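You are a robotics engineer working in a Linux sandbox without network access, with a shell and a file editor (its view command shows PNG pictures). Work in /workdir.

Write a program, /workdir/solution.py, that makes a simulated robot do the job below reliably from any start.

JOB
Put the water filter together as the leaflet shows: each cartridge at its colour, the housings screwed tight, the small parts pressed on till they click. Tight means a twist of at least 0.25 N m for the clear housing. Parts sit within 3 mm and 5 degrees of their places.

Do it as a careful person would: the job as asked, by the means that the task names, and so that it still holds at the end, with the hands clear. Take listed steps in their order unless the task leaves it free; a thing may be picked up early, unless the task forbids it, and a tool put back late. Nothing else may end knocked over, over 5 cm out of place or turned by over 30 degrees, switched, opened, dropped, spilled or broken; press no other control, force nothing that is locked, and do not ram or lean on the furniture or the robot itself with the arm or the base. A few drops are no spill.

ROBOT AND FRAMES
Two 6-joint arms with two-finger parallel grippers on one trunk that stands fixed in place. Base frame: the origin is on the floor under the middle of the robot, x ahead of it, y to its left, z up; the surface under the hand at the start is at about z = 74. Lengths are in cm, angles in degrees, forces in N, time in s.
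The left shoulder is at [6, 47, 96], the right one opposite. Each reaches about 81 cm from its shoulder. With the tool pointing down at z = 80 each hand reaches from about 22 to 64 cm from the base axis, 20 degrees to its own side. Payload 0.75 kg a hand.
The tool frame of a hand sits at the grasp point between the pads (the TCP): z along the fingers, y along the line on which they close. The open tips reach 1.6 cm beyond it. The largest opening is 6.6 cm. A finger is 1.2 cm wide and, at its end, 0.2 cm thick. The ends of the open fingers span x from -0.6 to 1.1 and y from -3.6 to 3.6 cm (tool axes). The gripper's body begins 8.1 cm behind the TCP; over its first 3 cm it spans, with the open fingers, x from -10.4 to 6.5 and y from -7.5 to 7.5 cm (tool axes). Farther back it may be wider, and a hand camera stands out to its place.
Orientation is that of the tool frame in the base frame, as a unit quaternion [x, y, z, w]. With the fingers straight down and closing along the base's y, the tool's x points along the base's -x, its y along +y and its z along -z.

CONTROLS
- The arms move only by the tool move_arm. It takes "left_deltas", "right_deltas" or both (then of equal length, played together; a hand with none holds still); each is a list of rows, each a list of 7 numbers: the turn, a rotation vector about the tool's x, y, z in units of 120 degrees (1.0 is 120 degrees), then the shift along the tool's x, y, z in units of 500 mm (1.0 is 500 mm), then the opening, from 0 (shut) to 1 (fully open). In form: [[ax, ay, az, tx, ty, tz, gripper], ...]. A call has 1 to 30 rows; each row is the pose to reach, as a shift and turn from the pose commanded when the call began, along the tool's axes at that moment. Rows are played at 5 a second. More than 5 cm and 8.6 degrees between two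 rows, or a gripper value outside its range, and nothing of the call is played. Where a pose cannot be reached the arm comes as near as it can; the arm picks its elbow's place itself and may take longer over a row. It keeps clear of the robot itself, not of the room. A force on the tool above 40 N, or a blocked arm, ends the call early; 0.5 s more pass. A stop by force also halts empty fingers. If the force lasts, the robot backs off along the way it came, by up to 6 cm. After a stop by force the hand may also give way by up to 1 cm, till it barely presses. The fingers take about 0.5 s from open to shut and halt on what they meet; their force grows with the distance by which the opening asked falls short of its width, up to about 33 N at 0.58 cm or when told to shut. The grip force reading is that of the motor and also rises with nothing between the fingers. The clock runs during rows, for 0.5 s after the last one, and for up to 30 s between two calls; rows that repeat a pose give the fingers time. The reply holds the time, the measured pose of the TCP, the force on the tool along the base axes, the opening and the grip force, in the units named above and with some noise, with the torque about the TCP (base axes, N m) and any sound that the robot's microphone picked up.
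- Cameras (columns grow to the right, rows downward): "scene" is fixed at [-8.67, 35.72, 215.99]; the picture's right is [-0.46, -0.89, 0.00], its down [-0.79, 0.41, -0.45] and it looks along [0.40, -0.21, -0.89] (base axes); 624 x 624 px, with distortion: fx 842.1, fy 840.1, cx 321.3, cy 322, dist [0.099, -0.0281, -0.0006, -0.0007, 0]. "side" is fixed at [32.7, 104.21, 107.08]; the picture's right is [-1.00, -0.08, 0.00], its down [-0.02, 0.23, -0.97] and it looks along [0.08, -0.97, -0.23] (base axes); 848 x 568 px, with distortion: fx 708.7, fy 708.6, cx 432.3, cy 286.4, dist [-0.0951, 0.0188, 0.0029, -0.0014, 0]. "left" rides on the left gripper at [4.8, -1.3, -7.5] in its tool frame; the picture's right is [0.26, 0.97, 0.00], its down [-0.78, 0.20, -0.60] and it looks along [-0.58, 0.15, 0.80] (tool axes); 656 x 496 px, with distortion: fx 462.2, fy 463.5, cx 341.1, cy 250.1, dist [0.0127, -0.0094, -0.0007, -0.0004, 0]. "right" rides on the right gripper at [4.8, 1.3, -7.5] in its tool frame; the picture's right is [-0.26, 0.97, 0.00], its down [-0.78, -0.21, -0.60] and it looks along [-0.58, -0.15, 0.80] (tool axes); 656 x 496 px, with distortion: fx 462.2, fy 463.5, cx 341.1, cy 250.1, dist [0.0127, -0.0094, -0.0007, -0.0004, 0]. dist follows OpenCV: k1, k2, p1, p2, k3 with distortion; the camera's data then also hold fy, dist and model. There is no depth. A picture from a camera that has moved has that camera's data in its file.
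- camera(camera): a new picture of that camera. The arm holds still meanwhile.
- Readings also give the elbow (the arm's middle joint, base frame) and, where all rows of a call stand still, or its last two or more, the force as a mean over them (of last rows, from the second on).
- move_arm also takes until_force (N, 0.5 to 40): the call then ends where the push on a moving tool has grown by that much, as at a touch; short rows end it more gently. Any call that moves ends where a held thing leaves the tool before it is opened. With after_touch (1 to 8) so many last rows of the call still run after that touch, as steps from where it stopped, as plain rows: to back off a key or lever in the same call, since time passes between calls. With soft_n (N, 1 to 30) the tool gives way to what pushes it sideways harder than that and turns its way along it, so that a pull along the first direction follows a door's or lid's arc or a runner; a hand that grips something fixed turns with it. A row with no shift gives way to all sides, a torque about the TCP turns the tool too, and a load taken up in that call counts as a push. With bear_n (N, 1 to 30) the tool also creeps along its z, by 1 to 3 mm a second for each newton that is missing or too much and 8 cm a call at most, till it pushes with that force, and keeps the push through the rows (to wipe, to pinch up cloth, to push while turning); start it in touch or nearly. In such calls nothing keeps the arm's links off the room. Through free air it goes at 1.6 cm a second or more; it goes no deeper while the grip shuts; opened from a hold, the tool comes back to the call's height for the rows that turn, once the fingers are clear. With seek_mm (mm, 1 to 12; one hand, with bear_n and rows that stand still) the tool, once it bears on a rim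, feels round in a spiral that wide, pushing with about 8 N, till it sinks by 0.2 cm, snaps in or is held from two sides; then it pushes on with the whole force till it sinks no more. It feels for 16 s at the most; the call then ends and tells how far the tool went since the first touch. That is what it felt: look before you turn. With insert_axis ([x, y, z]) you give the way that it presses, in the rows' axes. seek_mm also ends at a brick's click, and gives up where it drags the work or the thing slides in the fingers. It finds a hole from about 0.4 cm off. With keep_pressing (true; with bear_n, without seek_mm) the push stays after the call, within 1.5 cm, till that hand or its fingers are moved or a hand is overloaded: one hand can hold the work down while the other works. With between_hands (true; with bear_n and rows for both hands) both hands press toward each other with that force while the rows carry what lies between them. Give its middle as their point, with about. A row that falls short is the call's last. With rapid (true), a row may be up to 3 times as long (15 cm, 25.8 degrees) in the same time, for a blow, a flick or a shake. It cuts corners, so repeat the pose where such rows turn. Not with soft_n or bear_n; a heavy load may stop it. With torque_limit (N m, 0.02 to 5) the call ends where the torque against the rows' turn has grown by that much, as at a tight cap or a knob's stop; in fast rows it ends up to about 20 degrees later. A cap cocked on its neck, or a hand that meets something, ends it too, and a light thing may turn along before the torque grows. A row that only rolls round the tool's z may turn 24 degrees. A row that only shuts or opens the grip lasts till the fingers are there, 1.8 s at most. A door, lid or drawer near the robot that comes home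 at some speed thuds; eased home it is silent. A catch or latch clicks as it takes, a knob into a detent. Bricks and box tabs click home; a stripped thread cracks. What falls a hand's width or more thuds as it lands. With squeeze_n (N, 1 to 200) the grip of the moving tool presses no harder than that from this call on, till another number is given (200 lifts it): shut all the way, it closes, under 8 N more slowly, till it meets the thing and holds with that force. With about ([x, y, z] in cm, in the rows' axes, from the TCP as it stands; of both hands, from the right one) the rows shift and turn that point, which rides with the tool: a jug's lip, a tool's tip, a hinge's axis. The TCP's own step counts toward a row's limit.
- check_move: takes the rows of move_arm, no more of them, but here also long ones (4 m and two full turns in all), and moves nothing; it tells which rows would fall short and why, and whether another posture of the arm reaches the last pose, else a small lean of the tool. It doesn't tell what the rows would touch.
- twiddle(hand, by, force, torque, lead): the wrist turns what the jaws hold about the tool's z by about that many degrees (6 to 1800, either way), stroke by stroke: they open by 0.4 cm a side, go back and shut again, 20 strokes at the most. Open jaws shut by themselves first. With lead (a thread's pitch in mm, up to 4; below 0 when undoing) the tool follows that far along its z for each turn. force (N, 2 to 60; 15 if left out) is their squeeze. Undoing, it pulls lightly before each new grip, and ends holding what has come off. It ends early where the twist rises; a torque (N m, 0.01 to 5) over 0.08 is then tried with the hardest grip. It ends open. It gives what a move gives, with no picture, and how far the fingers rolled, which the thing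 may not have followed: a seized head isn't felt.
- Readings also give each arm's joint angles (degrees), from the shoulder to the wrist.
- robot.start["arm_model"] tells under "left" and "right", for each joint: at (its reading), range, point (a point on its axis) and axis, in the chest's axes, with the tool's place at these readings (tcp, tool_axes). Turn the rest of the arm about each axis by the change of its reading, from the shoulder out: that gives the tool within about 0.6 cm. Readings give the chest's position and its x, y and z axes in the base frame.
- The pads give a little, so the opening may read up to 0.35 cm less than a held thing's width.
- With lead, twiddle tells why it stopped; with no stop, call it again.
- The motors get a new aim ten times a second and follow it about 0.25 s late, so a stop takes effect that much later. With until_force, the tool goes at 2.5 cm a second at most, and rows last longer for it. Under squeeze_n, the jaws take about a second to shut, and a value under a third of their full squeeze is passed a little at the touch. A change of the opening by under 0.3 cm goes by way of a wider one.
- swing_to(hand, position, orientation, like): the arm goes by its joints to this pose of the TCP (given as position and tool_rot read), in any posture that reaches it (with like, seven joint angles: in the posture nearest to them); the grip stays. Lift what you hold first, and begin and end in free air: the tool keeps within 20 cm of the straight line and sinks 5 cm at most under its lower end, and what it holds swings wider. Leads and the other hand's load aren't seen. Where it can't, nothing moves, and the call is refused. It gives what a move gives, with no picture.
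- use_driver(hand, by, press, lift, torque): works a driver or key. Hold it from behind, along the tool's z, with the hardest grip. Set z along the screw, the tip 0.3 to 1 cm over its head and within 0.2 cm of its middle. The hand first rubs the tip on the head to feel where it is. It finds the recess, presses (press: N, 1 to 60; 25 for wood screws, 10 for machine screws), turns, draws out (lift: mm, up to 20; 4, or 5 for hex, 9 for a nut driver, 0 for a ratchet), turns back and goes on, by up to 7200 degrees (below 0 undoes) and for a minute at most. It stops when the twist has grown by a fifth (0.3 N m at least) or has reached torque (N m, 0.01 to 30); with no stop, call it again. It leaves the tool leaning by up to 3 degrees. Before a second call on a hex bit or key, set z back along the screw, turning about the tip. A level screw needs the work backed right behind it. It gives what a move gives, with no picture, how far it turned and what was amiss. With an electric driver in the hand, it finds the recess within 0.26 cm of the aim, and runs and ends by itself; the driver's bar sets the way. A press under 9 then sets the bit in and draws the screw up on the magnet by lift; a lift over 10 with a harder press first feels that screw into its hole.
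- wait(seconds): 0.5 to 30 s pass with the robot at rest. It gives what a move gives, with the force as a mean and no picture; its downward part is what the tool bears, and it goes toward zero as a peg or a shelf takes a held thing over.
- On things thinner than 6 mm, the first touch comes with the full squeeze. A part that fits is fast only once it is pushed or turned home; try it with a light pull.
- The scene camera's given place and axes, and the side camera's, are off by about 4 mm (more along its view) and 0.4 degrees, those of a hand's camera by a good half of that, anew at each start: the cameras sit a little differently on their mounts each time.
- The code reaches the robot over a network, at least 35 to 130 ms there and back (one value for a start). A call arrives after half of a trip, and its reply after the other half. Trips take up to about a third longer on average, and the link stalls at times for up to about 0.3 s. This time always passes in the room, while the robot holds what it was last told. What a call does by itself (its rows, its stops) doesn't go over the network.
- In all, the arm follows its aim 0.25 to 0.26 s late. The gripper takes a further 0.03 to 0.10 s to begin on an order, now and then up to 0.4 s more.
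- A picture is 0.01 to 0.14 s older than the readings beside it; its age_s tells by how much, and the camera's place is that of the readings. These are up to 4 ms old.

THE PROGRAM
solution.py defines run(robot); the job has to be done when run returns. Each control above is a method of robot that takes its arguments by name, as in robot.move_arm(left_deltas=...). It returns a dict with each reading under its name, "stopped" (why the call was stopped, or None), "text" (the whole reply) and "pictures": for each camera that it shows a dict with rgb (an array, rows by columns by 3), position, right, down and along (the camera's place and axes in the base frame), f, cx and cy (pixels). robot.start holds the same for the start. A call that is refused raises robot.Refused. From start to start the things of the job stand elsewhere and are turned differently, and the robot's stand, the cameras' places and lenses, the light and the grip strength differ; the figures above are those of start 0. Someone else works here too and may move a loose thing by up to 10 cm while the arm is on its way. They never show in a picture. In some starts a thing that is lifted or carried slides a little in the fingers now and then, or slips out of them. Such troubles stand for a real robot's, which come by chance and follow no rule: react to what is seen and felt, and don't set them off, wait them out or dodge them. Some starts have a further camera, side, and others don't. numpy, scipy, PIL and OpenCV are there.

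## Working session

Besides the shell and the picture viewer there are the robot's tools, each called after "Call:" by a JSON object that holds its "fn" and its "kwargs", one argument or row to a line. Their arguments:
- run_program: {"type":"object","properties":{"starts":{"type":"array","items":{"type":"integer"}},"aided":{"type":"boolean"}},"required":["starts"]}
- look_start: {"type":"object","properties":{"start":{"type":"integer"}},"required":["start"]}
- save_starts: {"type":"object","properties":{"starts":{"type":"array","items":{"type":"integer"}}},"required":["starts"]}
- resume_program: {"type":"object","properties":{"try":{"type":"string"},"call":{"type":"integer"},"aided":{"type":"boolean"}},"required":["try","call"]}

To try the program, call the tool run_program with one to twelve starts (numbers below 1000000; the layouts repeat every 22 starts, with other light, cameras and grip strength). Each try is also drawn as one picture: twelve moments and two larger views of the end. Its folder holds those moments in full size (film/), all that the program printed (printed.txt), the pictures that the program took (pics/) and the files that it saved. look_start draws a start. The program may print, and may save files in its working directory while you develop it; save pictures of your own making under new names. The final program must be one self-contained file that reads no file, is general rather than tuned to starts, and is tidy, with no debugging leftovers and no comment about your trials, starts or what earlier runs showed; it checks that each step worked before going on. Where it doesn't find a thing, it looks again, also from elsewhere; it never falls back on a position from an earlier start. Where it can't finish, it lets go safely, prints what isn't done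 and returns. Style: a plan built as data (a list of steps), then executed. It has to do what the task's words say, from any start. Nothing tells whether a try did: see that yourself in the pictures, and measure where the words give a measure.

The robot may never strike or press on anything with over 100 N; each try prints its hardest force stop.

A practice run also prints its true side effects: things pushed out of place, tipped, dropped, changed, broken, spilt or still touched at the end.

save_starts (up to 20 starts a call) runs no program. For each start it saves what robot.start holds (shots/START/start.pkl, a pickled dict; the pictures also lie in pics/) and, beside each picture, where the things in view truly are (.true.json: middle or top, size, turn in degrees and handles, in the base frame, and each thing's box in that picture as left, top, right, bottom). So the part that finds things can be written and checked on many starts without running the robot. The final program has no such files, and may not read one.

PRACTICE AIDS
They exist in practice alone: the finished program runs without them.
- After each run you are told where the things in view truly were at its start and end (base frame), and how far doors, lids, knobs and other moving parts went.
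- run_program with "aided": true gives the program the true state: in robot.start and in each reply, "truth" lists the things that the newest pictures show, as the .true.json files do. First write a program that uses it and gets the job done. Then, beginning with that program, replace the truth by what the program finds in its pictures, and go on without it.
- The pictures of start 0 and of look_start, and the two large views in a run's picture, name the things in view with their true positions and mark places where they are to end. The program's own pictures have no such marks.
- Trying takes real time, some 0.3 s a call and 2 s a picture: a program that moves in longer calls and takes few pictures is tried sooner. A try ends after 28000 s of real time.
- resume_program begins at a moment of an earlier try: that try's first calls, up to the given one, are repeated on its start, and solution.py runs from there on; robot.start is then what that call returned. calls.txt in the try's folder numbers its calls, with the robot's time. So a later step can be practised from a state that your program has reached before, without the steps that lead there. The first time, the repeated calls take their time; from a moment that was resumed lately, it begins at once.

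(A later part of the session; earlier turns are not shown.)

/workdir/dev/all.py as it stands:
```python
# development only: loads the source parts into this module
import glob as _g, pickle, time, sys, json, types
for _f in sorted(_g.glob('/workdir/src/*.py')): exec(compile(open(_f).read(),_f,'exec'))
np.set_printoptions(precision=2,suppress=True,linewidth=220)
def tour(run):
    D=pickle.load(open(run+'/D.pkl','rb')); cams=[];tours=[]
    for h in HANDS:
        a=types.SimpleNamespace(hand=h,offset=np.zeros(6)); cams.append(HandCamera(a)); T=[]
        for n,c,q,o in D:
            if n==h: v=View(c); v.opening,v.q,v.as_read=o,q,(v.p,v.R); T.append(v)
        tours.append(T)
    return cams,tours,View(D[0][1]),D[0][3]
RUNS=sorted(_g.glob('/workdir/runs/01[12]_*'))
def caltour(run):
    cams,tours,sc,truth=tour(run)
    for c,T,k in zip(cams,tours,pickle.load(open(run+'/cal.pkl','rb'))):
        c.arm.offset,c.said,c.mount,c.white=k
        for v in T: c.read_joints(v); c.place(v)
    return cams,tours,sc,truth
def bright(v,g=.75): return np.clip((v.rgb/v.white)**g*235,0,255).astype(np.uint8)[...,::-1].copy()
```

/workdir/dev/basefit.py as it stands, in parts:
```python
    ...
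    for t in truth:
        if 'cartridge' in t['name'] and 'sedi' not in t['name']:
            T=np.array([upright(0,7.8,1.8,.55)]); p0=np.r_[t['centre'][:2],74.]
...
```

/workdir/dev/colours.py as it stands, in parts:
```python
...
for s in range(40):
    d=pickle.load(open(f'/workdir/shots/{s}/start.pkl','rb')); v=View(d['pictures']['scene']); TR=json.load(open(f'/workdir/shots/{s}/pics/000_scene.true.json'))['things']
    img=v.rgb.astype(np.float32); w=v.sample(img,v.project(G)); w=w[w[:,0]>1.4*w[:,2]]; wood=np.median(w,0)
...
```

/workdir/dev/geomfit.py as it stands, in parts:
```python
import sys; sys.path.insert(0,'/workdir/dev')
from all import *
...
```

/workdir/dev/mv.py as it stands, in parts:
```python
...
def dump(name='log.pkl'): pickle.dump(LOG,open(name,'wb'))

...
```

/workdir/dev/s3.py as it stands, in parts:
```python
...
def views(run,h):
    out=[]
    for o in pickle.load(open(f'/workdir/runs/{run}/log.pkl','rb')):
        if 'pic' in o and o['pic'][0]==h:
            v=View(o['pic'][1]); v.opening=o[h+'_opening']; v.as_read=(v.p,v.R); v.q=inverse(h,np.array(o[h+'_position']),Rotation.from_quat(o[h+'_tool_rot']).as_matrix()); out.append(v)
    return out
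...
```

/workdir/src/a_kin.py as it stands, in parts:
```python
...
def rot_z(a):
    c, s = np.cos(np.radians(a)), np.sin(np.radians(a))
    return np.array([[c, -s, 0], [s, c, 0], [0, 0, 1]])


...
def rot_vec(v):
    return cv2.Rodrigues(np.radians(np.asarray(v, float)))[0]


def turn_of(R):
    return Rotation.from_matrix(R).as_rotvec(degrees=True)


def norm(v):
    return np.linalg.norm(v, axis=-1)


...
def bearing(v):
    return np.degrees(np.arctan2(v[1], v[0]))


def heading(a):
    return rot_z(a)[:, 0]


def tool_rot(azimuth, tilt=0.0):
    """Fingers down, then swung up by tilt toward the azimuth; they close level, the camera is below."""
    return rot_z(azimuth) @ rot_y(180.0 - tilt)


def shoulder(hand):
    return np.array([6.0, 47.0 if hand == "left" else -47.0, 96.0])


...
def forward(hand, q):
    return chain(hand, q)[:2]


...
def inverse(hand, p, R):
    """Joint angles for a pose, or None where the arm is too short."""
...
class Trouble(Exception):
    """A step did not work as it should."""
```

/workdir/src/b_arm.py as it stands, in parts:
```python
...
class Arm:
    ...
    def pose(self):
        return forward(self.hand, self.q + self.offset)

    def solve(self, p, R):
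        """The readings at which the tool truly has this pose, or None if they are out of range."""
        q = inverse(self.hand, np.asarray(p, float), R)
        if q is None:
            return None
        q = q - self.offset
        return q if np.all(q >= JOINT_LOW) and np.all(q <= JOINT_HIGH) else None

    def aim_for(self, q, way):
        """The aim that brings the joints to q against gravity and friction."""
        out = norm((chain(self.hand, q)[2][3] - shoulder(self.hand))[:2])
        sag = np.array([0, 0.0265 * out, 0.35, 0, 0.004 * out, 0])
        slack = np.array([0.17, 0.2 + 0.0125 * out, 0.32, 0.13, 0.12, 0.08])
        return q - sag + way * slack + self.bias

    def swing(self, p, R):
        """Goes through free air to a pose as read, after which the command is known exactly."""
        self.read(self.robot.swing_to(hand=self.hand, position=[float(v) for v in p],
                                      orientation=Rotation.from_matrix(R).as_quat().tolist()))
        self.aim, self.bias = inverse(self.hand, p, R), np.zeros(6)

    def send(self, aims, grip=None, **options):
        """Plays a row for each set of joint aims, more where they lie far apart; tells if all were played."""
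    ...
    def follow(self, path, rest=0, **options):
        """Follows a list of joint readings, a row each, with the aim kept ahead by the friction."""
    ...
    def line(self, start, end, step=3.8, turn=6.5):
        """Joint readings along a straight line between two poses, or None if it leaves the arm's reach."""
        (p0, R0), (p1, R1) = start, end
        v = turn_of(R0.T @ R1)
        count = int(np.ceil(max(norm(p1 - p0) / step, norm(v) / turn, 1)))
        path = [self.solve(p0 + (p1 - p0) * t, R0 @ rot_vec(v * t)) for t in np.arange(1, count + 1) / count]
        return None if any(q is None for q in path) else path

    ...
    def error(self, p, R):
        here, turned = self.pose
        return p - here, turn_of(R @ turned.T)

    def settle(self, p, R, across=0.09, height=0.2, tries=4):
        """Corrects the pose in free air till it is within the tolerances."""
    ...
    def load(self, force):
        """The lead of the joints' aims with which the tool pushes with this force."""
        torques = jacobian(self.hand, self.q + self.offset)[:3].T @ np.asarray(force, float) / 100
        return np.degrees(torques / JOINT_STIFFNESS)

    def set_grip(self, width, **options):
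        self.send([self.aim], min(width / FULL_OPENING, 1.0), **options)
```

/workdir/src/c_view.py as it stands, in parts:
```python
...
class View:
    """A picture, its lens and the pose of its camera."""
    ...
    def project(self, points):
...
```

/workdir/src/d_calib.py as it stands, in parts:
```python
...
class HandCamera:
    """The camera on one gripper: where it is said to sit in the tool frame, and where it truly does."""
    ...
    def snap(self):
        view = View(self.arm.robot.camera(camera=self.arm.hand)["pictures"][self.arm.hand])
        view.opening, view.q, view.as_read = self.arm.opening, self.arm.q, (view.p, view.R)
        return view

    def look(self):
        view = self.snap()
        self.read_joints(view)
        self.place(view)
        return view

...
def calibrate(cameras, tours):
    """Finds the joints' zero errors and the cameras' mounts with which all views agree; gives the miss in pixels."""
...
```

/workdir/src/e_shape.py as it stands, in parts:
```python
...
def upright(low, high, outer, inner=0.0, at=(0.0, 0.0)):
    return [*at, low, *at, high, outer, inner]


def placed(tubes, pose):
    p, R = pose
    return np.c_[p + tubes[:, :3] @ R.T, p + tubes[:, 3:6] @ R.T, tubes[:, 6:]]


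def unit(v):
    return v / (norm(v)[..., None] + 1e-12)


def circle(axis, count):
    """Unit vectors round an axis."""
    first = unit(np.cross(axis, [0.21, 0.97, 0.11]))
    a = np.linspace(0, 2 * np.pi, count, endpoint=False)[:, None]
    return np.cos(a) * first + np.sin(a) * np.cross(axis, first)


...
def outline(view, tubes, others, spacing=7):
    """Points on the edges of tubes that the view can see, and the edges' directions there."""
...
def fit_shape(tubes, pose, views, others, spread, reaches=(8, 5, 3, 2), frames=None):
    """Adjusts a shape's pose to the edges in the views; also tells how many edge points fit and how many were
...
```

View /workdir/pics/s.png

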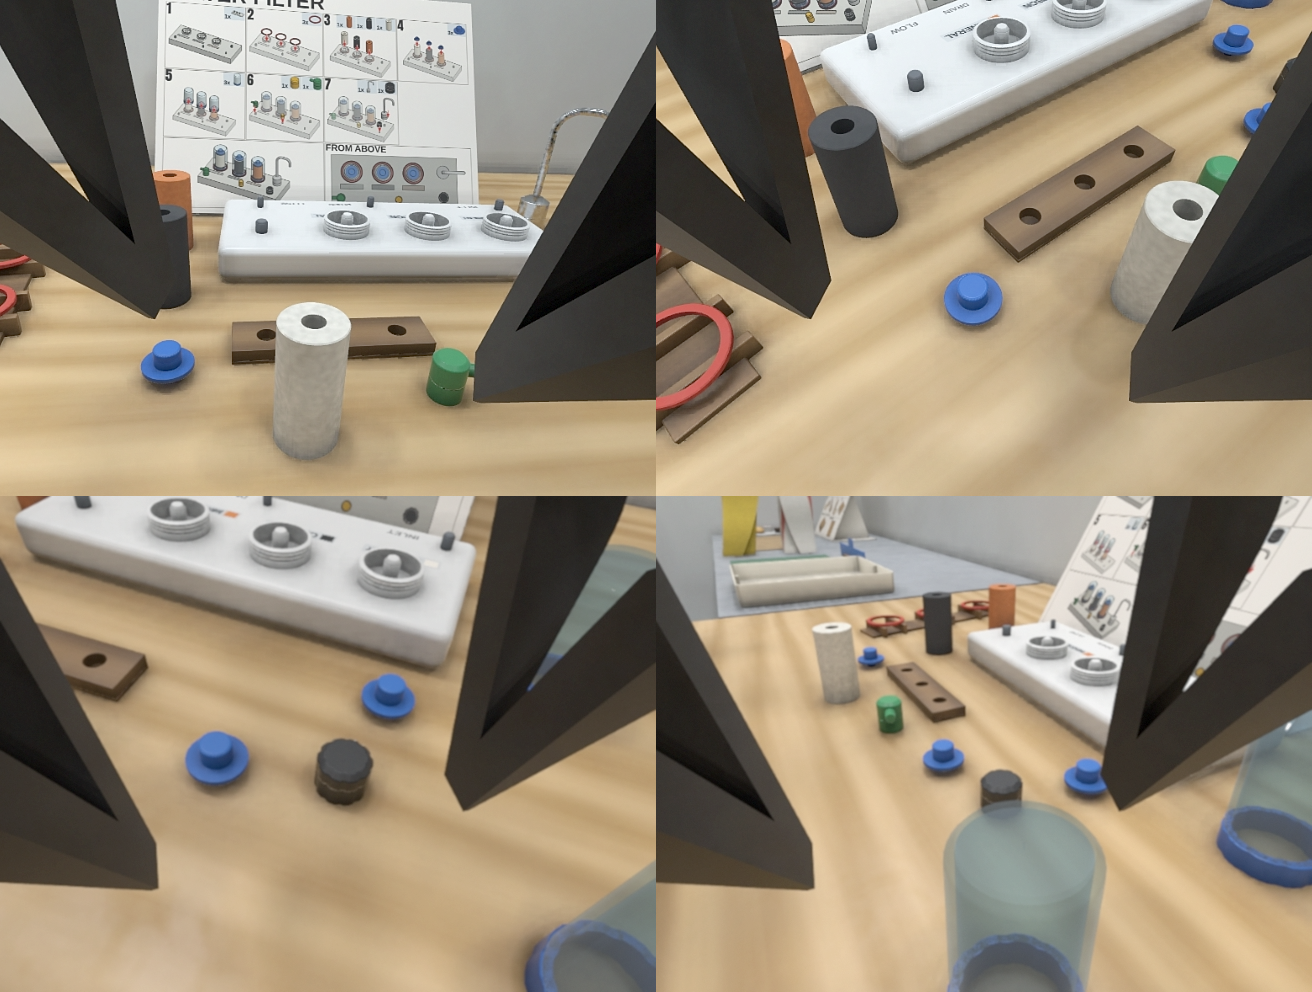

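```bash
cd /workdir; cat > src/f_parts.py <<'E'


# ---------------------------------------------------------------- the filter
# A part's origin is the middle of its underside; the base's is the middle of its top, with x along it.

BASE_SIZE = np.array([35.0, 14.0, 3.5])
SOCKETS = [(-12.0, 2.5), (-3.5, 2.5), (5.0, 2.5)]
POSTS = {"elbow": (-15.0, -4.6), "drain cap": (0.8, -4.8), "spout": (13.5, 3.0), "knob": (13.5, -4.0)}
BASE_SHAPE = np.array(
    [upright(0, 1.37, 2.35, 2.0, at) for at in SOCKETS] + [upright(0, 1.8, 0.48, 0, at) for at in SOCKETS]
    + [upright(0, 1.1, radius, 0, at) for at, radius in zip(POSTS.values(), (0.46, 0.39, 0.57, 0.33))])
SWAN_NECK = [(0, 0, 3.4)] + [(3 - 3 * np.cos(a), 0, 12.1 + 3 * np.sin(a)) for a in np.linspace(0, np.pi, 7)] + [(6, 0, 11)]
SHAPES = {name: np.array(tubes, float) for name, tubes in {
    "seal": [upright(0, 0.38, 2.93, 2.41)],
    "cartridge": [upright(0, 7.8, 1.95, 0.66)],
    "end cap": [upright(0, 0.85, 0.55), upright(0.85, 1.15, 1.7), upright(1.15, 2.28, 0.87)],
    "housing": [upright(0, 1.42, 2.87, 2.44), upright(1.42, 9.6, 2.8, 2.7)],
    "drain cap": [upright(0, 1.98, 0.97), upright(1.98, 2.16, 0.78)],
    "elbow": [upright(0, 2.79, 1.17), upright(2.79, 3.08, 0.9), [1.1, 0, 2.19, 2.4, 0, 2.19, 0.43, 0]],
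    "spout": [upright(0, 2.85, 1.75)] + [[*a, *b, 0.42, 0] for a, b in itertools.pairwise(SWAN_NECK)],
    "knob": [upright(0, 2.15, 1.46), upright(2.15, 2.47, 1.15)]}.items()}
NOTHING = np.zeros((0, 8))
E
cat > dev/hook.py <<'E'
# development only: logs every call of the robot
import pickle,time,glob,io,os,numpy as np
_f=open('log.txt','w'); T0=time.time()
np.set_printoptions(precision=2,suppress=True,linewidth=220)
def say(*a): print(*a,file=_f,flush=True)
class Spy:
    def __init__(s,r): s._r=r; s.start=r.start; s.Refused=r.Refused; s.n=0; s.t=r.start.get('time_s',0); s.last=r.start; s.truth=r.start.get('truth'); s.out=open('calls.pkl','wb'); s.keep('start',{},r.start)
    def keep(s,name,kw,o):
        pickle.dump((name,kw,{k:({c:{a:b for a,b in d.items() if a!='rgb'} for c,d in v.items()} if k=='pictures' else v) for k,v in o.items()}),s.out); s.out.flush()
    def __getattr__(s,name):
        f=getattr(s._r,name)
        def g(**kw):
            o=f(**kw); s.n+=1; s.keep(name,kw,o); s.t=o.get('time_s',s.t); s.last=o; s.truth=o.get('truth',s.truth)
            extra=[l for l in o['text'].split('\n') if not l.startswith(('left_','right_','chest','time_s','truth')) and 'joints allow' not in l]
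            if extra and name!='camera': say(f'   [{s.n} t={s.t}]',' | '.join(extra)[:400])
            return o
        return g
class _P(pickle.Pickler):
    def persistent_id(s,o): return 'robot' if isinstance(o,Spy) else None
def checkpoint(robot,state,name=''):
    with open(f'ck_{robot.n}.pkl','wb') as f: _P(f).dump(state)
    say(f'== checkpoint {robot.n} t={robot.t} real={time.time()-T0:.0f} {name}')
def restore(robot,run,n):
    class U(pickle.Unpickler):
        def persistent_load(s,i): return robot
    robot.n=n
    return U(open(f'/workdir/runs/{run}/ck_{n}.pkl','rb')).load()
E
cat > dev/exp.py <<'E'
from all import *
from hook import *
TOUR=((34,0,98,0),(38,-25,110,15),(50,-20,96,-20),(54,-10,101,5),(56,8,96,25),(50,22,108,-25),(40,25,96,0),(48,4,116,30),(48,0,95,-35))
KIND={'red seal':'seal','sediment cartridge':'cartridge','carbon cartridge':'cartridge','mineral cartridge':'cartridge','blue end cap':'end cap','clear housing':'housing','swan neck spout':'spout','flow knob':'knob','green inlet elbow':'elbow','yellow drain cap':'drain cap'}
P=lambda *a:np.array(a,float)
class J: pass
def park(h):
    s=-1 if h=='left' else 1
    return shoulder(h)+heading(s*84)*27+UP*5,tool_rot(s*84)
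def setup(robot):
    j=J(); j.robot=robot; j.A={h:Arm(robot,h) for h in HANDS}; j.C={h:HandCamera(j.A[h]) for h in HANDS}
    for h,a in j.A.items(): a.swing(*park(h))
    o=robot.camera(camera='scene'); j.truth=o['truth']; j.scene=View(o['pictures']['scene'])
    base=[t for t in o['truth'] if 'base' in t['name']][0]; T=np.array(base['centre'])+[6,0,4]; tours=[]
    for h,a in j.A.items():
        s=1 if h=='left' else -1; tours.append([])
        c=robot.start['pictures'][h]; Rm=Rotation.from_quat(robot.start[h+'_tool_rot']).as_matrix().T@np.array([c['right'],c['down'],c['along']]).T
        for r,da,z,roll in TOUR:
            p=shoulder(h)+heading(bearing(T-shoulder(h))+s*da)*r; p[2]=z
            d=T-p-[0,0,5]; tilt=np.clip(54+np.degrees(np.arctan2(d[2],norm(d[:2])+7)),0,50)
            R=tool_rot(bearing(d)-s*9,tilt); R=R@rot_vec(Rm[:,2]*roll*s); q=a.solve(p,R)
            if q is None: continue
            a.follow(a.arc(a.q,q),rest=1); tours[-1].append(j.C[h].snap())
        a.follow(a.arc(a.q,a.solve(*park(h))))
    pickle.dump([('scene',o['pictures']['scene'],None,o['truth'])]+[(h,dict(rgb=v.rgb,f=v.focal[0],fy=v.focal[1],cx=v.centre[0],cy=v.centre[1],dist=v.dist,position=v.p,right=v.R[:,0],down=v.R[:,1],along=v.R[:,2]),v.q,v.opening) for h,T in zip(HANDS,tours) for v in T],open('D.pkl','wb'))
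    say('cal',calibrate(list(j.C.values()),tours),[a.offset for a in j.A.values()])
    pickle.dump([(c.arm.offset,c.said,c.mount,c.white) for c in j.C.values()],open('cal.pkl','wb'))
    for c in j.C.values(): c.debug=c.dbg2=None
    j.base={}
    for h,T in zip(HANDS,tours):
        j.base[h],a,n=fit_shape(BASE_SHAPE,(np.r_[base['centre'][:2],77.5],rot_z(base['yaw'])),T,NOTHING,[.5,.5,.5,.01,.01,1],(14,10,8,6,4,3,2)); say(h,'base',j.base[h][0],turn_of(j.base[h][1]),a,n,base['centre'],base['yaw'])
    j.off=j.base['left'][0]-np.r_[base['centre'][:2],77.5]
    return j
def go(a,p,R,**k):
    path=a.line(a.pose,(p,R),**k)
    if path is None: raise Trouble(f'no line {p} {inverse(a.hand,p,R)}')
    return a.follow(path,rest=1)
def travel(a,p,R,z=100):
    p0,R0=a.pose
    def high(p,R):
        for back in np.arange(0,20,1.):
            q=a.solve(np.r_[p[:2],max(z,p[2])]-back*unit(np.r_[(p-shoulder(a.hand))[:2],0]),R)
            if q is not None: return q
    if p0[2]<z-2: go(a,*forward(a.hand,high(p0,R0)+a.offset))
    a.follow(a.arc(a.q,high(p,R))); go(a,p,R)
def seat(j,h,uv,z=0): return j.base[h][0]+j.base[h][1]@[*uv,z]
def az(h,p): return bearing(p-shoulder(h))
def tr(j,name): return [t for t in j.truth if name in t['name']]
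def foot(j,t): return np.r_[t['centre'][:2],t['foot_top_z'][0]]+j.off
def report(robot,name):
    o=robot.camera(camera='scene')
    for t in o['truth']:
        if any(n in t['name'] for n in name): say('   truth',t['name'],t['centre'],t['yaw'],t['tilt'],t['foot_top_z'])
E
cat > solution.py <<'E'
import sys; sys.path.insert(0,'/workdir/dev')
from exp import *
def run(robot):
    robot=Spy(robot); j=setup(robot); checkpoint(robot,j,'setup')
    a=j.A['left']; s=seat(j,'left',SOCKETS[0]); R=tool_rot(az('left',s),25)
    a.set_grip(6.6); travel(a,s+[0,0,6],R); go(a,s+[0,0,2.0],R); a.set_grip(0); say('open',a.opening,a.force)
    p=a.pose[0]
    for d in (1,2,3,4,5,6,7,8,9,10):
        go(a,p+[-d*.3,d,0],R); say(d,a.pose[0]-p,a.force)
    a.set_grip(6.6); go(a,a.pose[0]+[0,0,8],R); travel(a,*park('left'))
    report(robot,['base'])
E
python3 - <<'E'
import json
for t in json.load(open('/workdir/shots/4/pics/000_scene.true.json'))['things']: print(t['name'],t['centre'],t['yaw'],t['tilt'])
E
```

```text
filter base [56.7, 8.8, 76.7] -90.0 0
red seal [53.1, 44.0, 75.8] 106.0 0
sediment cartridge [35.6, 40.6, 77.9] -68.0 0
blue end cap [28.2, 1.9, 75.1] 3.0 0
red seal [61.8, 46.5, 75.8] 106.0 0
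carbon cartridge [37.8, 28.4, 77.9] 161.0 0
blue end cap [50.3, 32.9, 75.1] 22.0 0
red seal [70.4, 48.9, 75.8] 106.0 0
mineral cartridge [64.2, 33.9, 77.9] 169.0 0
blue end cap [36.4, 15.0, 75.1] -70.0 0
clear housing [46.6, -18.9, 78.8] -73.0 0
clear housing [44.6, -4.4, 78.8] -93.0 0
clear housing [66.9, -18.9, 78.8] 70.0 0
swan neck spout [34.0, -13.9, 81.8] -127.0 0
flow knob [31.7, -30.9, 75.2] -169.0 0
green inlet elbow [58.3, -21.7, 75.5] 41.0 0
```

View /workdir/shots/4/pics/000_scene.png

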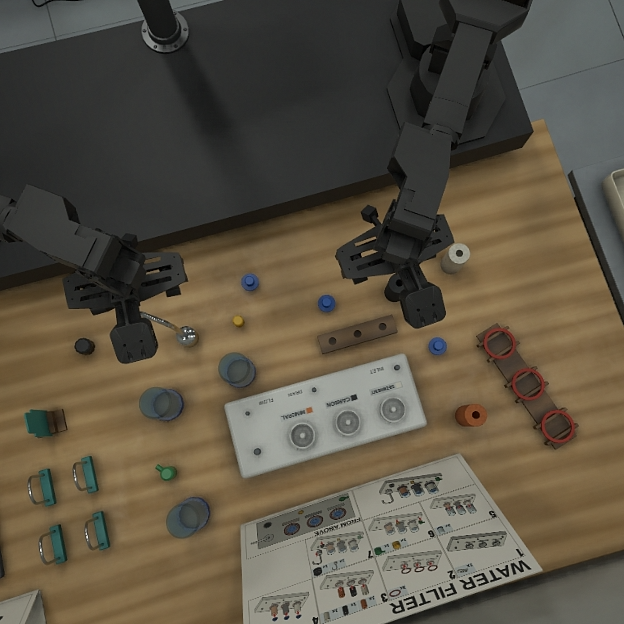

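```bash
cd /workdir; sed -i 's/for d in (1,2,3,4,5,6,7,8,9,10):/for d in (1,2,3,4,5,6,7,8):/; s/p+\[-d\*.3,d,0\]/p+[-d*.2,-d,0]/' solution.py; cat solution.py | tail -6
```

```text
    a.set_grip(6.6); travel(a,s+[0,0,6],R); go(a,s+[0,0,2.0],R); a.set_grip(0); say('open',a.opening,a.force)
    p=a.pose[0]
    for d in (1,2,3,4,5,6,7,8):
        go(a,p+[-d*.2,-d,0],R); say(d,a.pose[0]-p,a.force)
    a.set_grip(6.6); go(a,a.pose[0]+[0,0,8],R); travel(a,*park('left'))
    report(robot,['base'])
```

Call:
{"fn": "run_program", "kwargs": {
  "starts": [4],
  "aided": true
}}

```text
start 4: the program ran to its end; ended at 78 s after 56 calls; force stops 0; side effects: none; picture: runs/013_start4/film.png
truly, at the start (base frame, cm): filter base middle [56.7, 8.8, 76.7], turned -90.0 degrees; red seal middle [53.1, 44.0, 75.8], turned 106.0 degrees; sediment cartridge middle [35.6, 40.6, 77.9], turned -68.0 degrees; blue end cap middle [28.2, 1.9, 75.1], turned 3.0 degrees; red seal middle [61.8, 46.5, 75.8], turned 106.0 degrees; carbon cartridge middle [37.8, 28.4, 77.9], turned 161.0 degrees; blue end cap middle [50.3, 32.9, 75.1], turned 22.0 degrees; red seal middle [70.4, 48.9, 75.8], turned 106.0 degrees; mineral cartridge middle [64.2, 33.9, 77.9], turned 169.0 degrees; blue end cap middle [36.4, 15.0, 75.1], turned -70.0 degrees; clear housing middle [46.6, -18.9, 78.8], turned -73.0 degrees; clear housing middle [44.6, -4.4, 78.8], turned -93.0 degrees; clear housing middle [66.9, -18.9, 78.8], turned 70.0 degrees; swan neck spout middle [34.0, -13.9, 81.8], turned -127.0 degrees; flow knob middle [31.7, -30.9, 75.2], turned -169.0 degrees; green inlet elbow middle [58.3, -21.7, 75.5], turned 41.0 degrees
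truly, at the end (base frame, cm): filter base middle [57.2, 8.0, 76.7], turned -92.0 degrees; red seal middle [53.1, 44.0, 75.8], turned 106.0 degrees; sediment cartridge middle [35.6, 40.6, 77.9], turned -68.0 degrees; blue end cap middle [28.2, 1.9, 75.1], turned 3.0 degrees; red seal middle [61.8, 46.5, 75.8], turned 106.0 degrees; carbon cartridge middle [37.8, 28.4, 77.9], turned 161.0 degrees; blue end cap middle [50.3, 32.9, 75.1], turned 22.0 degrees; red seal middle [70.4, 48.9, 75.8], turned 106.0 degrees; mineral cartridge middle [64.2, 33.9, 77.9], turned 169.0 degrees; blue end cap middle [36.4, 15.0, 75.1], turned -70.0 degrees; clear housing middle [46.6, -18.9, 78.8], turned -73.0 degrees; clear housing middle [44.6, -4.4, 78.8], turned -93.0 degrees; clear housing middle [66.9, -18.9, 78.8], turned 70.0 degrees; swan neck spout middle [34.0, -13.9, 81.8], turned -127.0 degrees; flow knob middle [31.7, -30.9, 75.2], turned -169.0 degrees; green inlet elbow middle [58.3, -21.7, 75.5], turned 41.0 degrees
```

```bash
cd /workdir/runs/013_start4; cat log.txt; tail -22 calls.txt | cut -c1-200
```

```text
cal 0.3136386189743703 [array([ 1.24, -0.03, -0.34, -3.85,  0.15, -2.07]), array([ 0.08,  0.07, -0.35, -1.05,  1.13,  1.87])]
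left base [56.88  8.44 77.72] [  0.    -0.   -90.69] 1619.4448 2053 [56.7, 8.8, 76.7] -90.0
right base [56.87  8.49 77.76] [  0.     0.   -90.75] 2024.3286 2380 [56.7, 8.8, 76.7] -90.0
== checkpoint 37 t=47.4 real=65 setup
open 4.66 [ 1.4 -0.5  3.5]
1 [ 0.05 -0.05 -0.02] [-12.8   9.8   6.9]
2 [ 0.12 -0.06 -0.08] [-14.7  11.5   9.3]
3 [ 0.4  -0.2  -0.13] [-16.2  15.6   9.5]
4 [ 0.79 -0.35 -0.13] [-16.   16.2  10.4]
5 [ 1.06 -0.52 -0.13] [-0.3 10.2  0.8]
6 [ 1.19 -0.61 -0.1 ] [-12.2  17.6   6.2]
7 [ 1.57 -0.93 -0.1 ] [-9.9 17.   4.7]
8 [ 1.81 -1.14 -0.08] [-4.9 18.4  5.8]
   truth filter base [57.2, 8.0, 76.7] -92.0 0 [74.0, 79.4]
35 44.6 s move_arm
36 44.7 s camera
37 47.4 s move_arm
38 51.8 s move_arm
39 55.4 s move_arm
40 57.1 s move_arm
41 58.4 s move_arm
42 59.8 s move_arm
43 60.8 s move_arm
44 61.7 s move_arm
45 62.7 s move_arm
46 63.9 s move_arm
47 65.2 s move_arm
48 66.3 s move_arm
49 67.5 s move_arm
50 68.8 s move_arm
51 69.8 s move_arm
52 71.4 s move_arm
53 72.9 s move_arm
54 76.7 s move_arm
55 77.6 s move_arm
56 77.7 s camera
```

```bash
cd /workdir; cat > solution.py <<'E'
import sys; sys.path.insert(0,'/workdir/dev')
from exp import *
def run(robot):
    robot=Spy(robot); j=restore(robot,'013_start4',37)
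    a=j.A['left']; s=seat(j,'left',SOCKETS[1]); R=tool_rot(az('left',s),35)
    a.set_grip(6.6); travel(a,s+[0,0,6],R); go(a,s+[0,0,2.0],R); a.set_grip(0); say('open',a.opening,a.force)
    p=a.pose[0]; d=-heading(az('left',s))
    for k in np.arange(1,11.):
        ok=a.send([a.aim_for(a.solve(p+d*k,R),a.way*0)+a.load(d*15)]*2); say(k,ok,a.pose[0]-p,a.force,a.opening)
        if not ok: break
    a.set_grip(6.6); go(a,a.pose[0]+[0,0,8],R); travel(a,*park('left'))
    report(robot,['base'])
E
```

```text
(no output)
```

Call:
{"fn": "resume_program", "kwargs": {
  "try": "013_start4",
  "call": 37,
  "aided": true
}}

```text
start 4: the program ran to its end; ended at 73 s after 19 calls; force stops 0; side effects: none; picture: runs/014_start4/film.png
truly, at the start (base frame, cm): filter base middle [56.7, 8.8, 76.7], turned -90.0 degrees; red seal middle [53.1, 44.0, 75.8], turned 106.0 degrees; sediment cartridge middle [35.6, 40.6, 77.9], turned -68.0 degrees; blue end cap middle [28.2, 1.9, 75.1], turned 3.0 degrees; red seal middle [61.8, 46.5, 75.8], turned 106.0 degrees; carbon cartridge middle [37.8, 28.4, 77.9], turned 161.0 degrees; blue end cap middle [50.3, 32.9, 75.1], turned 22.0 degrees; red seal middle [70.4, 48.9, 75.8], turned 106.0 degrees; mineral cartridge middle [64.2, 33.9, 77.9], turned 169.0 degrees; blue end cap middle [36.4, 15.0, 75.1], turned -70.0 degrees; clear housing middle [46.6, -18.9, 78.8], turned -73.0 degrees; clear housing middle [44.6, -4.4, 78.8], turned -93.0 degrees; clear housing middle [66.9, -18.9, 78.8], turned 70.0 degrees; swan neck spout middle [34.0, -13.9, 81.8], turned -127.0 degrees; flow knob middle [31.7, -30.9, 75.2], turned -169.0 degrees; green inlet elbow middle [58.3, -21.7, 75.5], turned 41.0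 degrees
truly, at the end (base frame, cm): filter base middle [52.0, 11.4, 76.7], turned -82.0 degrees; red seal middle [53.1, 44.0, 75.8], turned 106.0 degrees; sediment cartridge middle [35.6, 40.6, 77.9], turned -68.0 degrees; blue end cap middle [28.2, 1.9, 75.1], turned 3.0 degrees; red seal middle [61.8, 46.5, 75.8], turned 106.0 degrees; carbon cartridge middle [37.8, 28.4, 77.9], turned 161.0 degrees; blue end cap middle [50.3, 32.9, 75.1], turned 22.0 degrees; red seal middle [70.4, 48.9, 75.8], turned 106.0 degrees; mineral cartridge middle [64.2, 33.9, 77.9], turned 169.0 degrees; blue end cap middle [36.4, 15.0, 75.1], turned -70.0 degrees; clear housing middle [46.6, -18.9, 78.8], turned -73.0 degrees; clear housing middle [44.2, -4.4, 78.8], turned -93.0 degrees; clear housing middle [66.9, -18.9, 78.8], turned 70.0 degrees; swan neck spout middle [34.0, -13.9, 81.8], turned -127.0 degrees; flow knob middle [31.7, -30.9, 75.2], turned -169.0 degrees; green inlet elbow middle [58.3, -21.7, 75.5], turned 41.0 degrees
```

```bash
cd /workdir/runs/; d=$(ls | tail -1); echo $d; cat $d/log.txt; ls $d $d/pics; head -3 $d/calls.txt; tail -3 $d/calls.txt
```

```text
014_start4
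open 4.6 [-1.5  0.9  5. ]
1.0 True [-1.    0.55 -0.05] [ 16.6 -10.7   1.9] 4.6
2.0 True [-2.02  1.15 -0.1 ] [ 16.7 -10.6   2.5] 4.61
3.0 True [-2.9   1.61 -0.14] [ 15.1 -10.3   2.5] 4.6
4.0 True [-3.71  2.07 -0.13] [ 17.  -11.5   3.1] 4.65
5.0 True [-4.82  2.69 -0.13] [ 16.  -10.5   2.5] 4.67
6.0 True [-5.65  3.22 -0.14] [ 15.6 -11.6   2.3] 4.64
7.0 True [-6.64  3.82 -0.14] [13.3 -8.8  3.7] 4.54
   [50 t=64.5] stopped in row 2 (left hand): the held thing left the tool; the commanded pose is now the measured one
8.0 False [-8.15  5.   -0.19] [-5.5  2.7  8.1] 0.04
   truth filter base [52.0, 11.4, 76.7] -82.0 0 [74.0, 79.4]
014_start4:
calls.pkl
calls.txt
film
film.png
log.txt
pics
printed.txt
solution.py

014_start4/pics:
068_scene.json
068_scene.png
1 1.8 s swing_to
2 3.4 s swing_to
3 3.4 s camera
54 71.6 s move_arm
55 72.5 s move_arm
56 72.6 s camera
```

```bash
cd /workdir; cat >> dev/exp.py <<'E'
from geomfit import draw,sheet
GRASP={'seal':(0.19,(.45,0,1.35)),'cartridge':(6.0,(.3,0,.6)),'end cap':(1.7,(.42,0,1.25)),'housing':(8.0,(.3,0,.6)),'drain cap':(1.3,(.3,0,1.0)),'elbow':(1.8,(.3,0,.9)),'spout':(1.9,(.3,0,.9)),'knob':(1.5,(.3,0,.9))}
NP=[0]
def shot(v,Ts,name=''):
    im=bright(v)
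    for T in Ts:
        for p in v.project(outline(v,T,np.vstack(Ts),5)[0]): cv2.circle(im,tuple((p*8).round().astype(int)),6,(255,0,255),-1,cv2.LINE_AA,3)
    NP[0]+=1; cv2.imwrite(f'v{NP[0]:02d}_{name}.png',im[::-1,::-1])
    pickle.dump({k:x for k,x in v.__dict__.items() if k!='tones'},open(f'v{NP[0]:02d}.pkl','wb'))
def pick(j,h,kind,p,azi,tilt,yaw=0,squeeze=200,hg=None):
    a,c=j.A[h],j.C[h]; R=tool_rot(azi,tilt); hh,pad=GRASP[kind]; hh=hg or hh; S=SHAPES[kind]
    tcp=lambda p:p+UP*hh-R@pad
    a.set_grip(6.6); travel(a,tcp(p)+UP*4-R[:,2]*7,R); v1=c.look()
    pose,n,m=fit_shape(S,(p,rot_z(yaw)),[v1],NOTHING,[.5,.5,.1,.01,.01,10],(16,10,6,4,3,2)); say('fit1',pose[0]-p,n,m)
    go(a,tcp(pose[0])-R[:,2]*(2.5 if kind=='seal' else 4),R); v2=c.look()
    pose,n,m=fit_shape(S,pose,[v1,v2],NOTHING,[.5,.5,.3,.01,.01,10],(10,6,4,3,2)); say('fit2',pose[0]-p,n,m)
    shot(v2,[placed(S,pose)],'pre')
    a.settle(tcp(pose[0])-R[:,2]*(2.5 if kind=='seal' else 4),R)
    go(a,tcp(pose[0]),R,step=.7); say('err',*a.error(tcp(pose[0]),R)); a.settle(tcp(pose[0]),R,.15,.12,2); say('err',*a.error(tcp(pose[0]),R))
    a.set_grip(0,squeeze_n=squeeze); T=a.pose; say('opening',a.opening,a.force,*a.error(tcp(pose[0]),R))
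    held=(T[1].T@(pose[0]-T[0])*[1,0,1],T[1].T@pose[1])
    go(a,T[0]+UP*5,R,step=1.5); v=c.look()
    j.held,n,m=fit_shape(S,held,[v],NOTHING,[.2,.1,.2,2,3,.5],(12,8,5,3,2),[v.tool]); j.kind=kind; say('held',j.held[0],j.held[0]-held[0],turn_of(j.held[1]@held[1].T),n,m,a.opening)
    shot(v,[placed(placed(S,j.held),v.tool)],'held')
def tool_for(j,p,azi,tilt):
    R=tool_rot(azi,tilt); ax=R@j.held[1][:,2]; c=np.cross(ax,UP); R=rot_vec(np.degrees(c))@R
    return p-R@j.held[0],R
def part_at(j,a): p,R=a.pose; return p+R@j.held[0],R@j.held[1]
def relook(j,h,name='hover'):
    a,c=j.A[h],j.C[h]; v=c.look(); S=SHAPES[j.kind]; old=j.held; ob=j.base[h]
    j.held,n,m=fit_shape(S,old,[v],NOTHING,[.1,.05,.1,1,2,.5],(6,4,3,2),[v.tool]); H=placed(placed(S,j.held),v.tool)
    j.base[h],n2,m2=fit_shape(BASE_SHAPE,ob,[v],H,[.2,.2,.1,.01,.01,.5],(8,5,3,2))
    say('relook held',j.held[0]-old[0],turn_of(j.held[1]@old[1].T),round(n),m,'base',j.base[h][0]-ob[0],turn_of(j.base[h][1]@ob[1].T),round(n2),m2)
    shot(v,[H,placed(BASE_SHAPE,j.base[h])],name)
def press(a,p,R,F,rest=2,step=.3,**k):
    path=a.line(a.pose,(p,R),step=step); ld=a.load(-UP*F); aims=[]; last=a.q
    a.way=np.sign(a.load(-UP))*[0,1,1,0,1,0]
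    return a.send([a.aim_for(q,a.way)+ld*min(1,(i+1)/3) for i,q in enumerate(path+path[-1:]*rest)],**k)
def rel(j,h,s): p,R=part_at(j,j.A[h]); b=rot_z(-az(h,s)); return b@(p-s),b@R[:,2]*57.3,b@j.A[h].force
E
cat > solution.py <<'E'
import sys; sys.path.insert(0,'/workdir/dev')
from exp import *
def run(robot):
    robot=Spy(robot); j=restore(robot,'013_start4',37); h='left'; a=j.A[h]
    t=tr(j,'seal')[0]; pick(j,h,'seal',foot(j,t),16,25,squeeze=15)
    s=lambda z:seat(j,h,SOCKETS[0],z); A=az(h,s(0))
    travel(a,*tool_for(j,s(3),A,25),z=92); relook(j,h)
    go(a,*tool_for(j,s(2),A,25)); relook(j,h); checkpoint(robot,j,'seal hover')
    for off in ((0,0),(.1,0),(-.1,0),(0,.1),(0,-.1),(.2,0),(-.2,0),(0,.2),(0,-.2),(.3,0),(0,.3)):
        o=rot_z(A)@[*off,0]
        go(a,*tool_for(j,s(2)+o,A,25),step=.5); a.settle(*tool_for(j,s(2)+o,A,25),.05,.15); r0=rel(j,h,s(0))
        go(a,*tool_for(j,s(.7)+o,A,25),step=.25); say(off,r0[0],'->',*rel(j,h,s(0)),a.opening)
        go(a,*tool_for(j,s(2.2)+o,A,25),step=.5); relook(j,h,'up')
    go(a,*tool_for(j,s(2),A,25),step=.5); a.settle(*tool_for(j,s(2),A,25),.05,.15)
    go(a,*tool_for(j,s(.1),A,25),step=.25); say(*rel(j,h,s(0))); relook(j,h,'down')
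    a.set_grip(6.6); go(a,a.pose[0]+UP*4,a.pose[1]); shot(j.C[h].look(),[placed(BASE_SHAPE,j.base[h])],'after')
    report(robot,['seal','base']); checkpoint(robot,j,'seal 1')
E
```

```text
(no output)
```

Call:
{"fn": "resume_program", "kwargs": {
  "try": "013_start4",
  "call": 37,
  "aided": true
}}

```text
start 4: the program ran to its end; ended at 152 s after 101 calls; force stops 0; side effects: none; picture: runs/015_start4/film.png
truly, at the start (base frame, cm): filter base middle [56.7, 8.8, 76.7], turned -90.0 degrees; red seal middle [53.1, 44.0, 75.8], turned 106.0 degrees; sediment cartridge middle [35.6, 40.6, 77.9], turned -68.0 degrees; blue end cap middle [28.2, 1.9, 75.1], turned 3.0 degrees; red seal middle [61.8, 46.5, 75.8], turned 106.0 degrees; carbon cartridge middle [37.8, 28.4, 77.9], turned 161.0 degrees; blue end cap middle [50.3, 32.9, 75.1], turned 22.0 degrees; red seal middle [70.4, 48.9, 75.8], turned 106.0 degrees; mineral cartridge middle [64.2, 33.9, 77.9], turned 169.0 degrees; blue end cap middle [36.4, 15.0, 75.1], turned -70.0 degrees; clear housing middle [46.6, -18.9, 78.8], turned -73.0 degrees; clear housing middle [44.6, -4.4, 78.8], turned -93.0 degrees; clear housing middle [66.9, -18.9, 78.8], turned 70.0 degrees; swan neck spout middle [34.0, -13.9, 81.8], turned -127.0 degrees; flow knob middle [31.7, -30.9, 75.2], turned -169.0 degrees; green inlet elbow middle [58.3, -21.7, 75.5], turned 41.0 degrees
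truly, at the end (base frame, cm): filter base middle [56.7, 8.8, 76.7], turned -90.0 degrees; red seal middle [60.0, 20.5, 78.8], turned 53.0 degrees; sediment cartridge middle [35.6, 40.6, 77.9], turned -68.0 degrees; blue end cap middle [28.2, 1.9, 75.1], turned 3.0 degrees; red seal middle [61.8, 46.4, 75.8], turned 106.0 degrees; carbon cartridge middle [37.8, 28.4, 77.9], turned 161.0 degrees; blue end cap middle [50.3, 32.9, 75.1], turned 22.0 degrees; red seal middle [70.4, 48.9, 75.8], turned 106.0 degrees; mineral cartridge middle [64.2, 33.9, 77.9], turned 169.0 degrees; blue end cap middle [36.4, 15.0, 75.1], turned -70.0 degrees; clear housing middle [46.6, -18.9, 78.8], turned -73.0 degrees; clear housing middle [44.6, -4.4, 78.8], turned -93.0 degrees; clear housing middle [66.9, -18.9, 78.8], turned 70.0 degrees; swan neck spout middle [34.0, -13.9, 81.8], turned -127.0 degrees; flow knob middle [31.7, -30.9, 75.2], turned -169.0 degrees; green inlet elbow middle [58.3, -21.7, 75.5], turned 41.0 degrees
```

```bash
cd /workdir/runs/; d=$(ls | tail -1); echo $d; cat $d/log.txt; cat $d/printed.txt | tail; ls $d | tr '\n' ' '
```

```text
015_start4
fit1 [-0.02  0.12 -0.01] 52.71302 56
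fit2 [-0.01  0.1  -0.01] 170.34406 198
err [ 0.08  0.01 -0.07] [ 0.02  0.   -0.04]
err [ 0.08  0.01 -0.07] [ 0.02  0.   -0.04]
opening 5.82 [-3.   1.1  0.3] [-0.06  0.02 -0.07] [0.29 0.13 0.18]
held [ 0.55 -0.02  1.55] [-0.06 -0.02 -0.01] [ 1.38 -3.28 -0.04] 68.59983 139 5.82
relook held [ 0.   -0.01 -0.01] [ 0.04  0.14 -0.  ] 72 139 base [-0.12  0.1   0.05] [ 0.   -0.   -0.61] 70 157
relook held [ 0.  0. -0.] [-0.09 -0.05  0.01] 71 139 base [-0.01  0.01 -0.  ] [ 0.    0.   -0.08] 55 149
== checkpoint 57 t=69.0 real=34 seal hover
(0, 0) [-0.02  0.08  1.97] -> [ 0.   -0.    0.95] [-0.01  0.21 57.3 ] [-1.39 -0.13  2.1 ] 5.82
relook held [ 0.02  0.   -0.  ] [ 0.07  2.95 -0.  ] 75 138 base [ 0.01 -0.01 -0.01] [0.   0.   0.01] 60 146
(0.1, 0) [ 0.27 -0.07  1.9 ] -> [ 0.31 -0.01  1.  ] [-0.78 -0.2  57.29] [ 0.49 -0.54  2.6 ] 5.82
relook held [-0.03  0.02  0.01] [ 0.06 -0.41 -0.01] 34 137 base [-0.03  0.02 -0.01] [ 0.    0.   -0.07] 61 148
(-0.1, 0) [-0.13 -0.01  2.02] -> [-0.08 -0.03  0.89] [-0.05  0.23 57.3 ] [1.93 0.84 1.6 ] 5.82
relook held [-0.02 -0.01  0.06] [-0.32  0.2   0.04] 27 138 base [-0.   -0.    0.01] [ 0.   -0.   -0.01] 51 151
(0, 0.1) [-0.05  0.11  2.06] -> [0.02 0.03 1.09] [-0.13 -0.1  57.3 ] [-2.91 -0.88  7.2 ] 5.7
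relook held [-0.02  0.    0.  ] [ 0.64 -0.21 -0.07] 39 136 base [-0.02 -0.02 -0.  ] [ 0.    0.   -0.01] 54 155
(0, -0.1) [ 0.03 -0.09  2.11] -> [0.02 0.02 1.01] [-0.15 -0.14 57.3 ] [-3.08  1.71  7.6 ] 5.71
relook held [-0.02 -0.01 -0.03] [-0.2   0.25  0.02] 31 136 base [0.04 0.01 0.01] [0.   0.   0.01] 61 153
(0.2, 0) [0.21 0.2  1.96] -> [ 0.38 -0.01  1.13] [-0.35 -0.02 57.3 ] [-0.81 -0.18  4.5 ] 5.7
relook held [ 0.01  0.01 -0.01] [ 0.12  1.06 -0.01] 30 136 base [-0.01 -0.02 -0.02] [ 0.   -0.   -0.06] 49 143
(-0.2, 0) [-0.06  0.01  2.  ] -> [-0.05  0.    1.1 ] [-0.48  0.04 57.3 ] [ 0.18 -0.58  2.6 ] 5.7
relook held [ 0.01 -0.01 -0.01] [-0.21 -0.41  0.02] 28 136 base [ 0.02  0.01 -0.02] [0.   0.   0.01] 53 151
(0, 0.2) [-0.04  0.23  2.02] -> [0.2  0.07 1.16] [-0.33  0.02 57.3 ] [-3.76  0.15  4.7 ] 5.7
relook held [-0.   -0.02  0.  ] [-0.02  0.51  0.  ] 33 136 base [-0.03  0.01  0.01] [0.   0.   0.02] 55 150
(0, -0.2) [-0.08 -0.26  1.99] -> [ 0.13 -0.07  1.13] [-0.28 -0.1  57.3 ] [-2.86  0.14  5.2 ] 5.7
relook held [-0.    0.03  0.02] [ 0.   -0.37 -0.  ] 28 136 base [ 0.05 -0.01 -0.03] [-0.    0.    0.08] 56 150
(0.3, 0) [0.28 0.01 1.88] -> [0.49 0.03 1.12] [-0.5  -0.07 57.3 ] [-0.8   0.27  2.6 ] 5.7
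relook held [-0.02 -0.01  0.03] [-0.14  0.24  0.02] 30 136 base [-0.04  0.    0.03] [ 0.   -0.   -0.07] 55 154
(0, 0.3) [-0.01  0.3   2.04] -> [0.23 0.09 1.12] [-0.41  0.24 57.3 ] [-1.66 -0.49  5.7 ] 5.7
relook held [ 0.01 -0.   -0.01] [-0.08  0.64  0.01] 28 136 base [-0.   -0.01  0.01] [ 0.   -0.    0.02] 56 149
[0.27 0.03 0.96] [-0.75 -0.14 57.29] [-2.77  0.19  8.3 ]
relook held [-0.01 -0.   -0.05] [-0.09 -0.46  0.01] 28 136 base [-0.06  0.02 -0.  ] [ 0.   -0.   -0.02] 56 186
   truth filter base [56.7, 8.8, 76.7] -90.0 0 [74.0, 79.4]
   truth red seal [60.0, 20.5, 78.8] 53.0 20 [77.3, 80.3]
   truth red seal [61.8, 46.4, 75.8] 106.0 0 [75.6, 76.0]
   truth red seal [70.4, 48.9, 75.8] 106.0 0 [75.6, 76.0]
== checkpoint 138 t=152.1 real=167 seal 1
calls.pkl calls.txt ck_138.pkl ck_57.pkl film film.png log.txt pics printed.txt solution.py v01.pkl v01_pre.png v02.pkl v02_held.png v03.pkl v03_hover.png v04.pkl v04_hover.png v05.pkl v05_up.png v06.pkl v06_up.png v07.pkl v07_up.png v08.pkl v08_up.png v09.pkl v09_up.png v10.pkl v10_up.png v11.pkl v11_up.png v12.pkl v12_up.png v13.pkl v13_up.png v14.pkl v14_up.png v15.pkl v15_up.png v16.pkl v16_down.png v17.pkl v17_after.png 
```

```bash
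cd /workdir/runs/015_start4; cat > /workdir/dev/sh.py <<'E'
import sys,cv2,numpy as np,glob
# usage: sh.py cols scale files...
cols,sc=int(sys.argv[1]),float(sys.argv[2]); ims=[]
for f in sys.argv[3:]:
    im=cv2.resize(cv2.imread(f),(int(656*sc),int(496*sc)),interpolation=cv2.INTER_AREA if sc<1 else cv2.INTER_CUBIC)
    cv2.putText(im,f.split('/')[-1][:-4],(5,15),0,.5,(0,255,255),1); ims.append(im)
while len(ims)%cols: ims.append(ims[0]*0)
cv2.imwrite('/workdir/pics/s.png',np.vstack([np.hstack(ims[i:i+cols]) for i in range(0,len(ims),cols)]))
E
python3 /workdir/dev/sh.py 3 .85 v01_*.png v02_*.png v04_*.png v06_*.png v16_*.png v17_*.png
```

```text
(no output)
```

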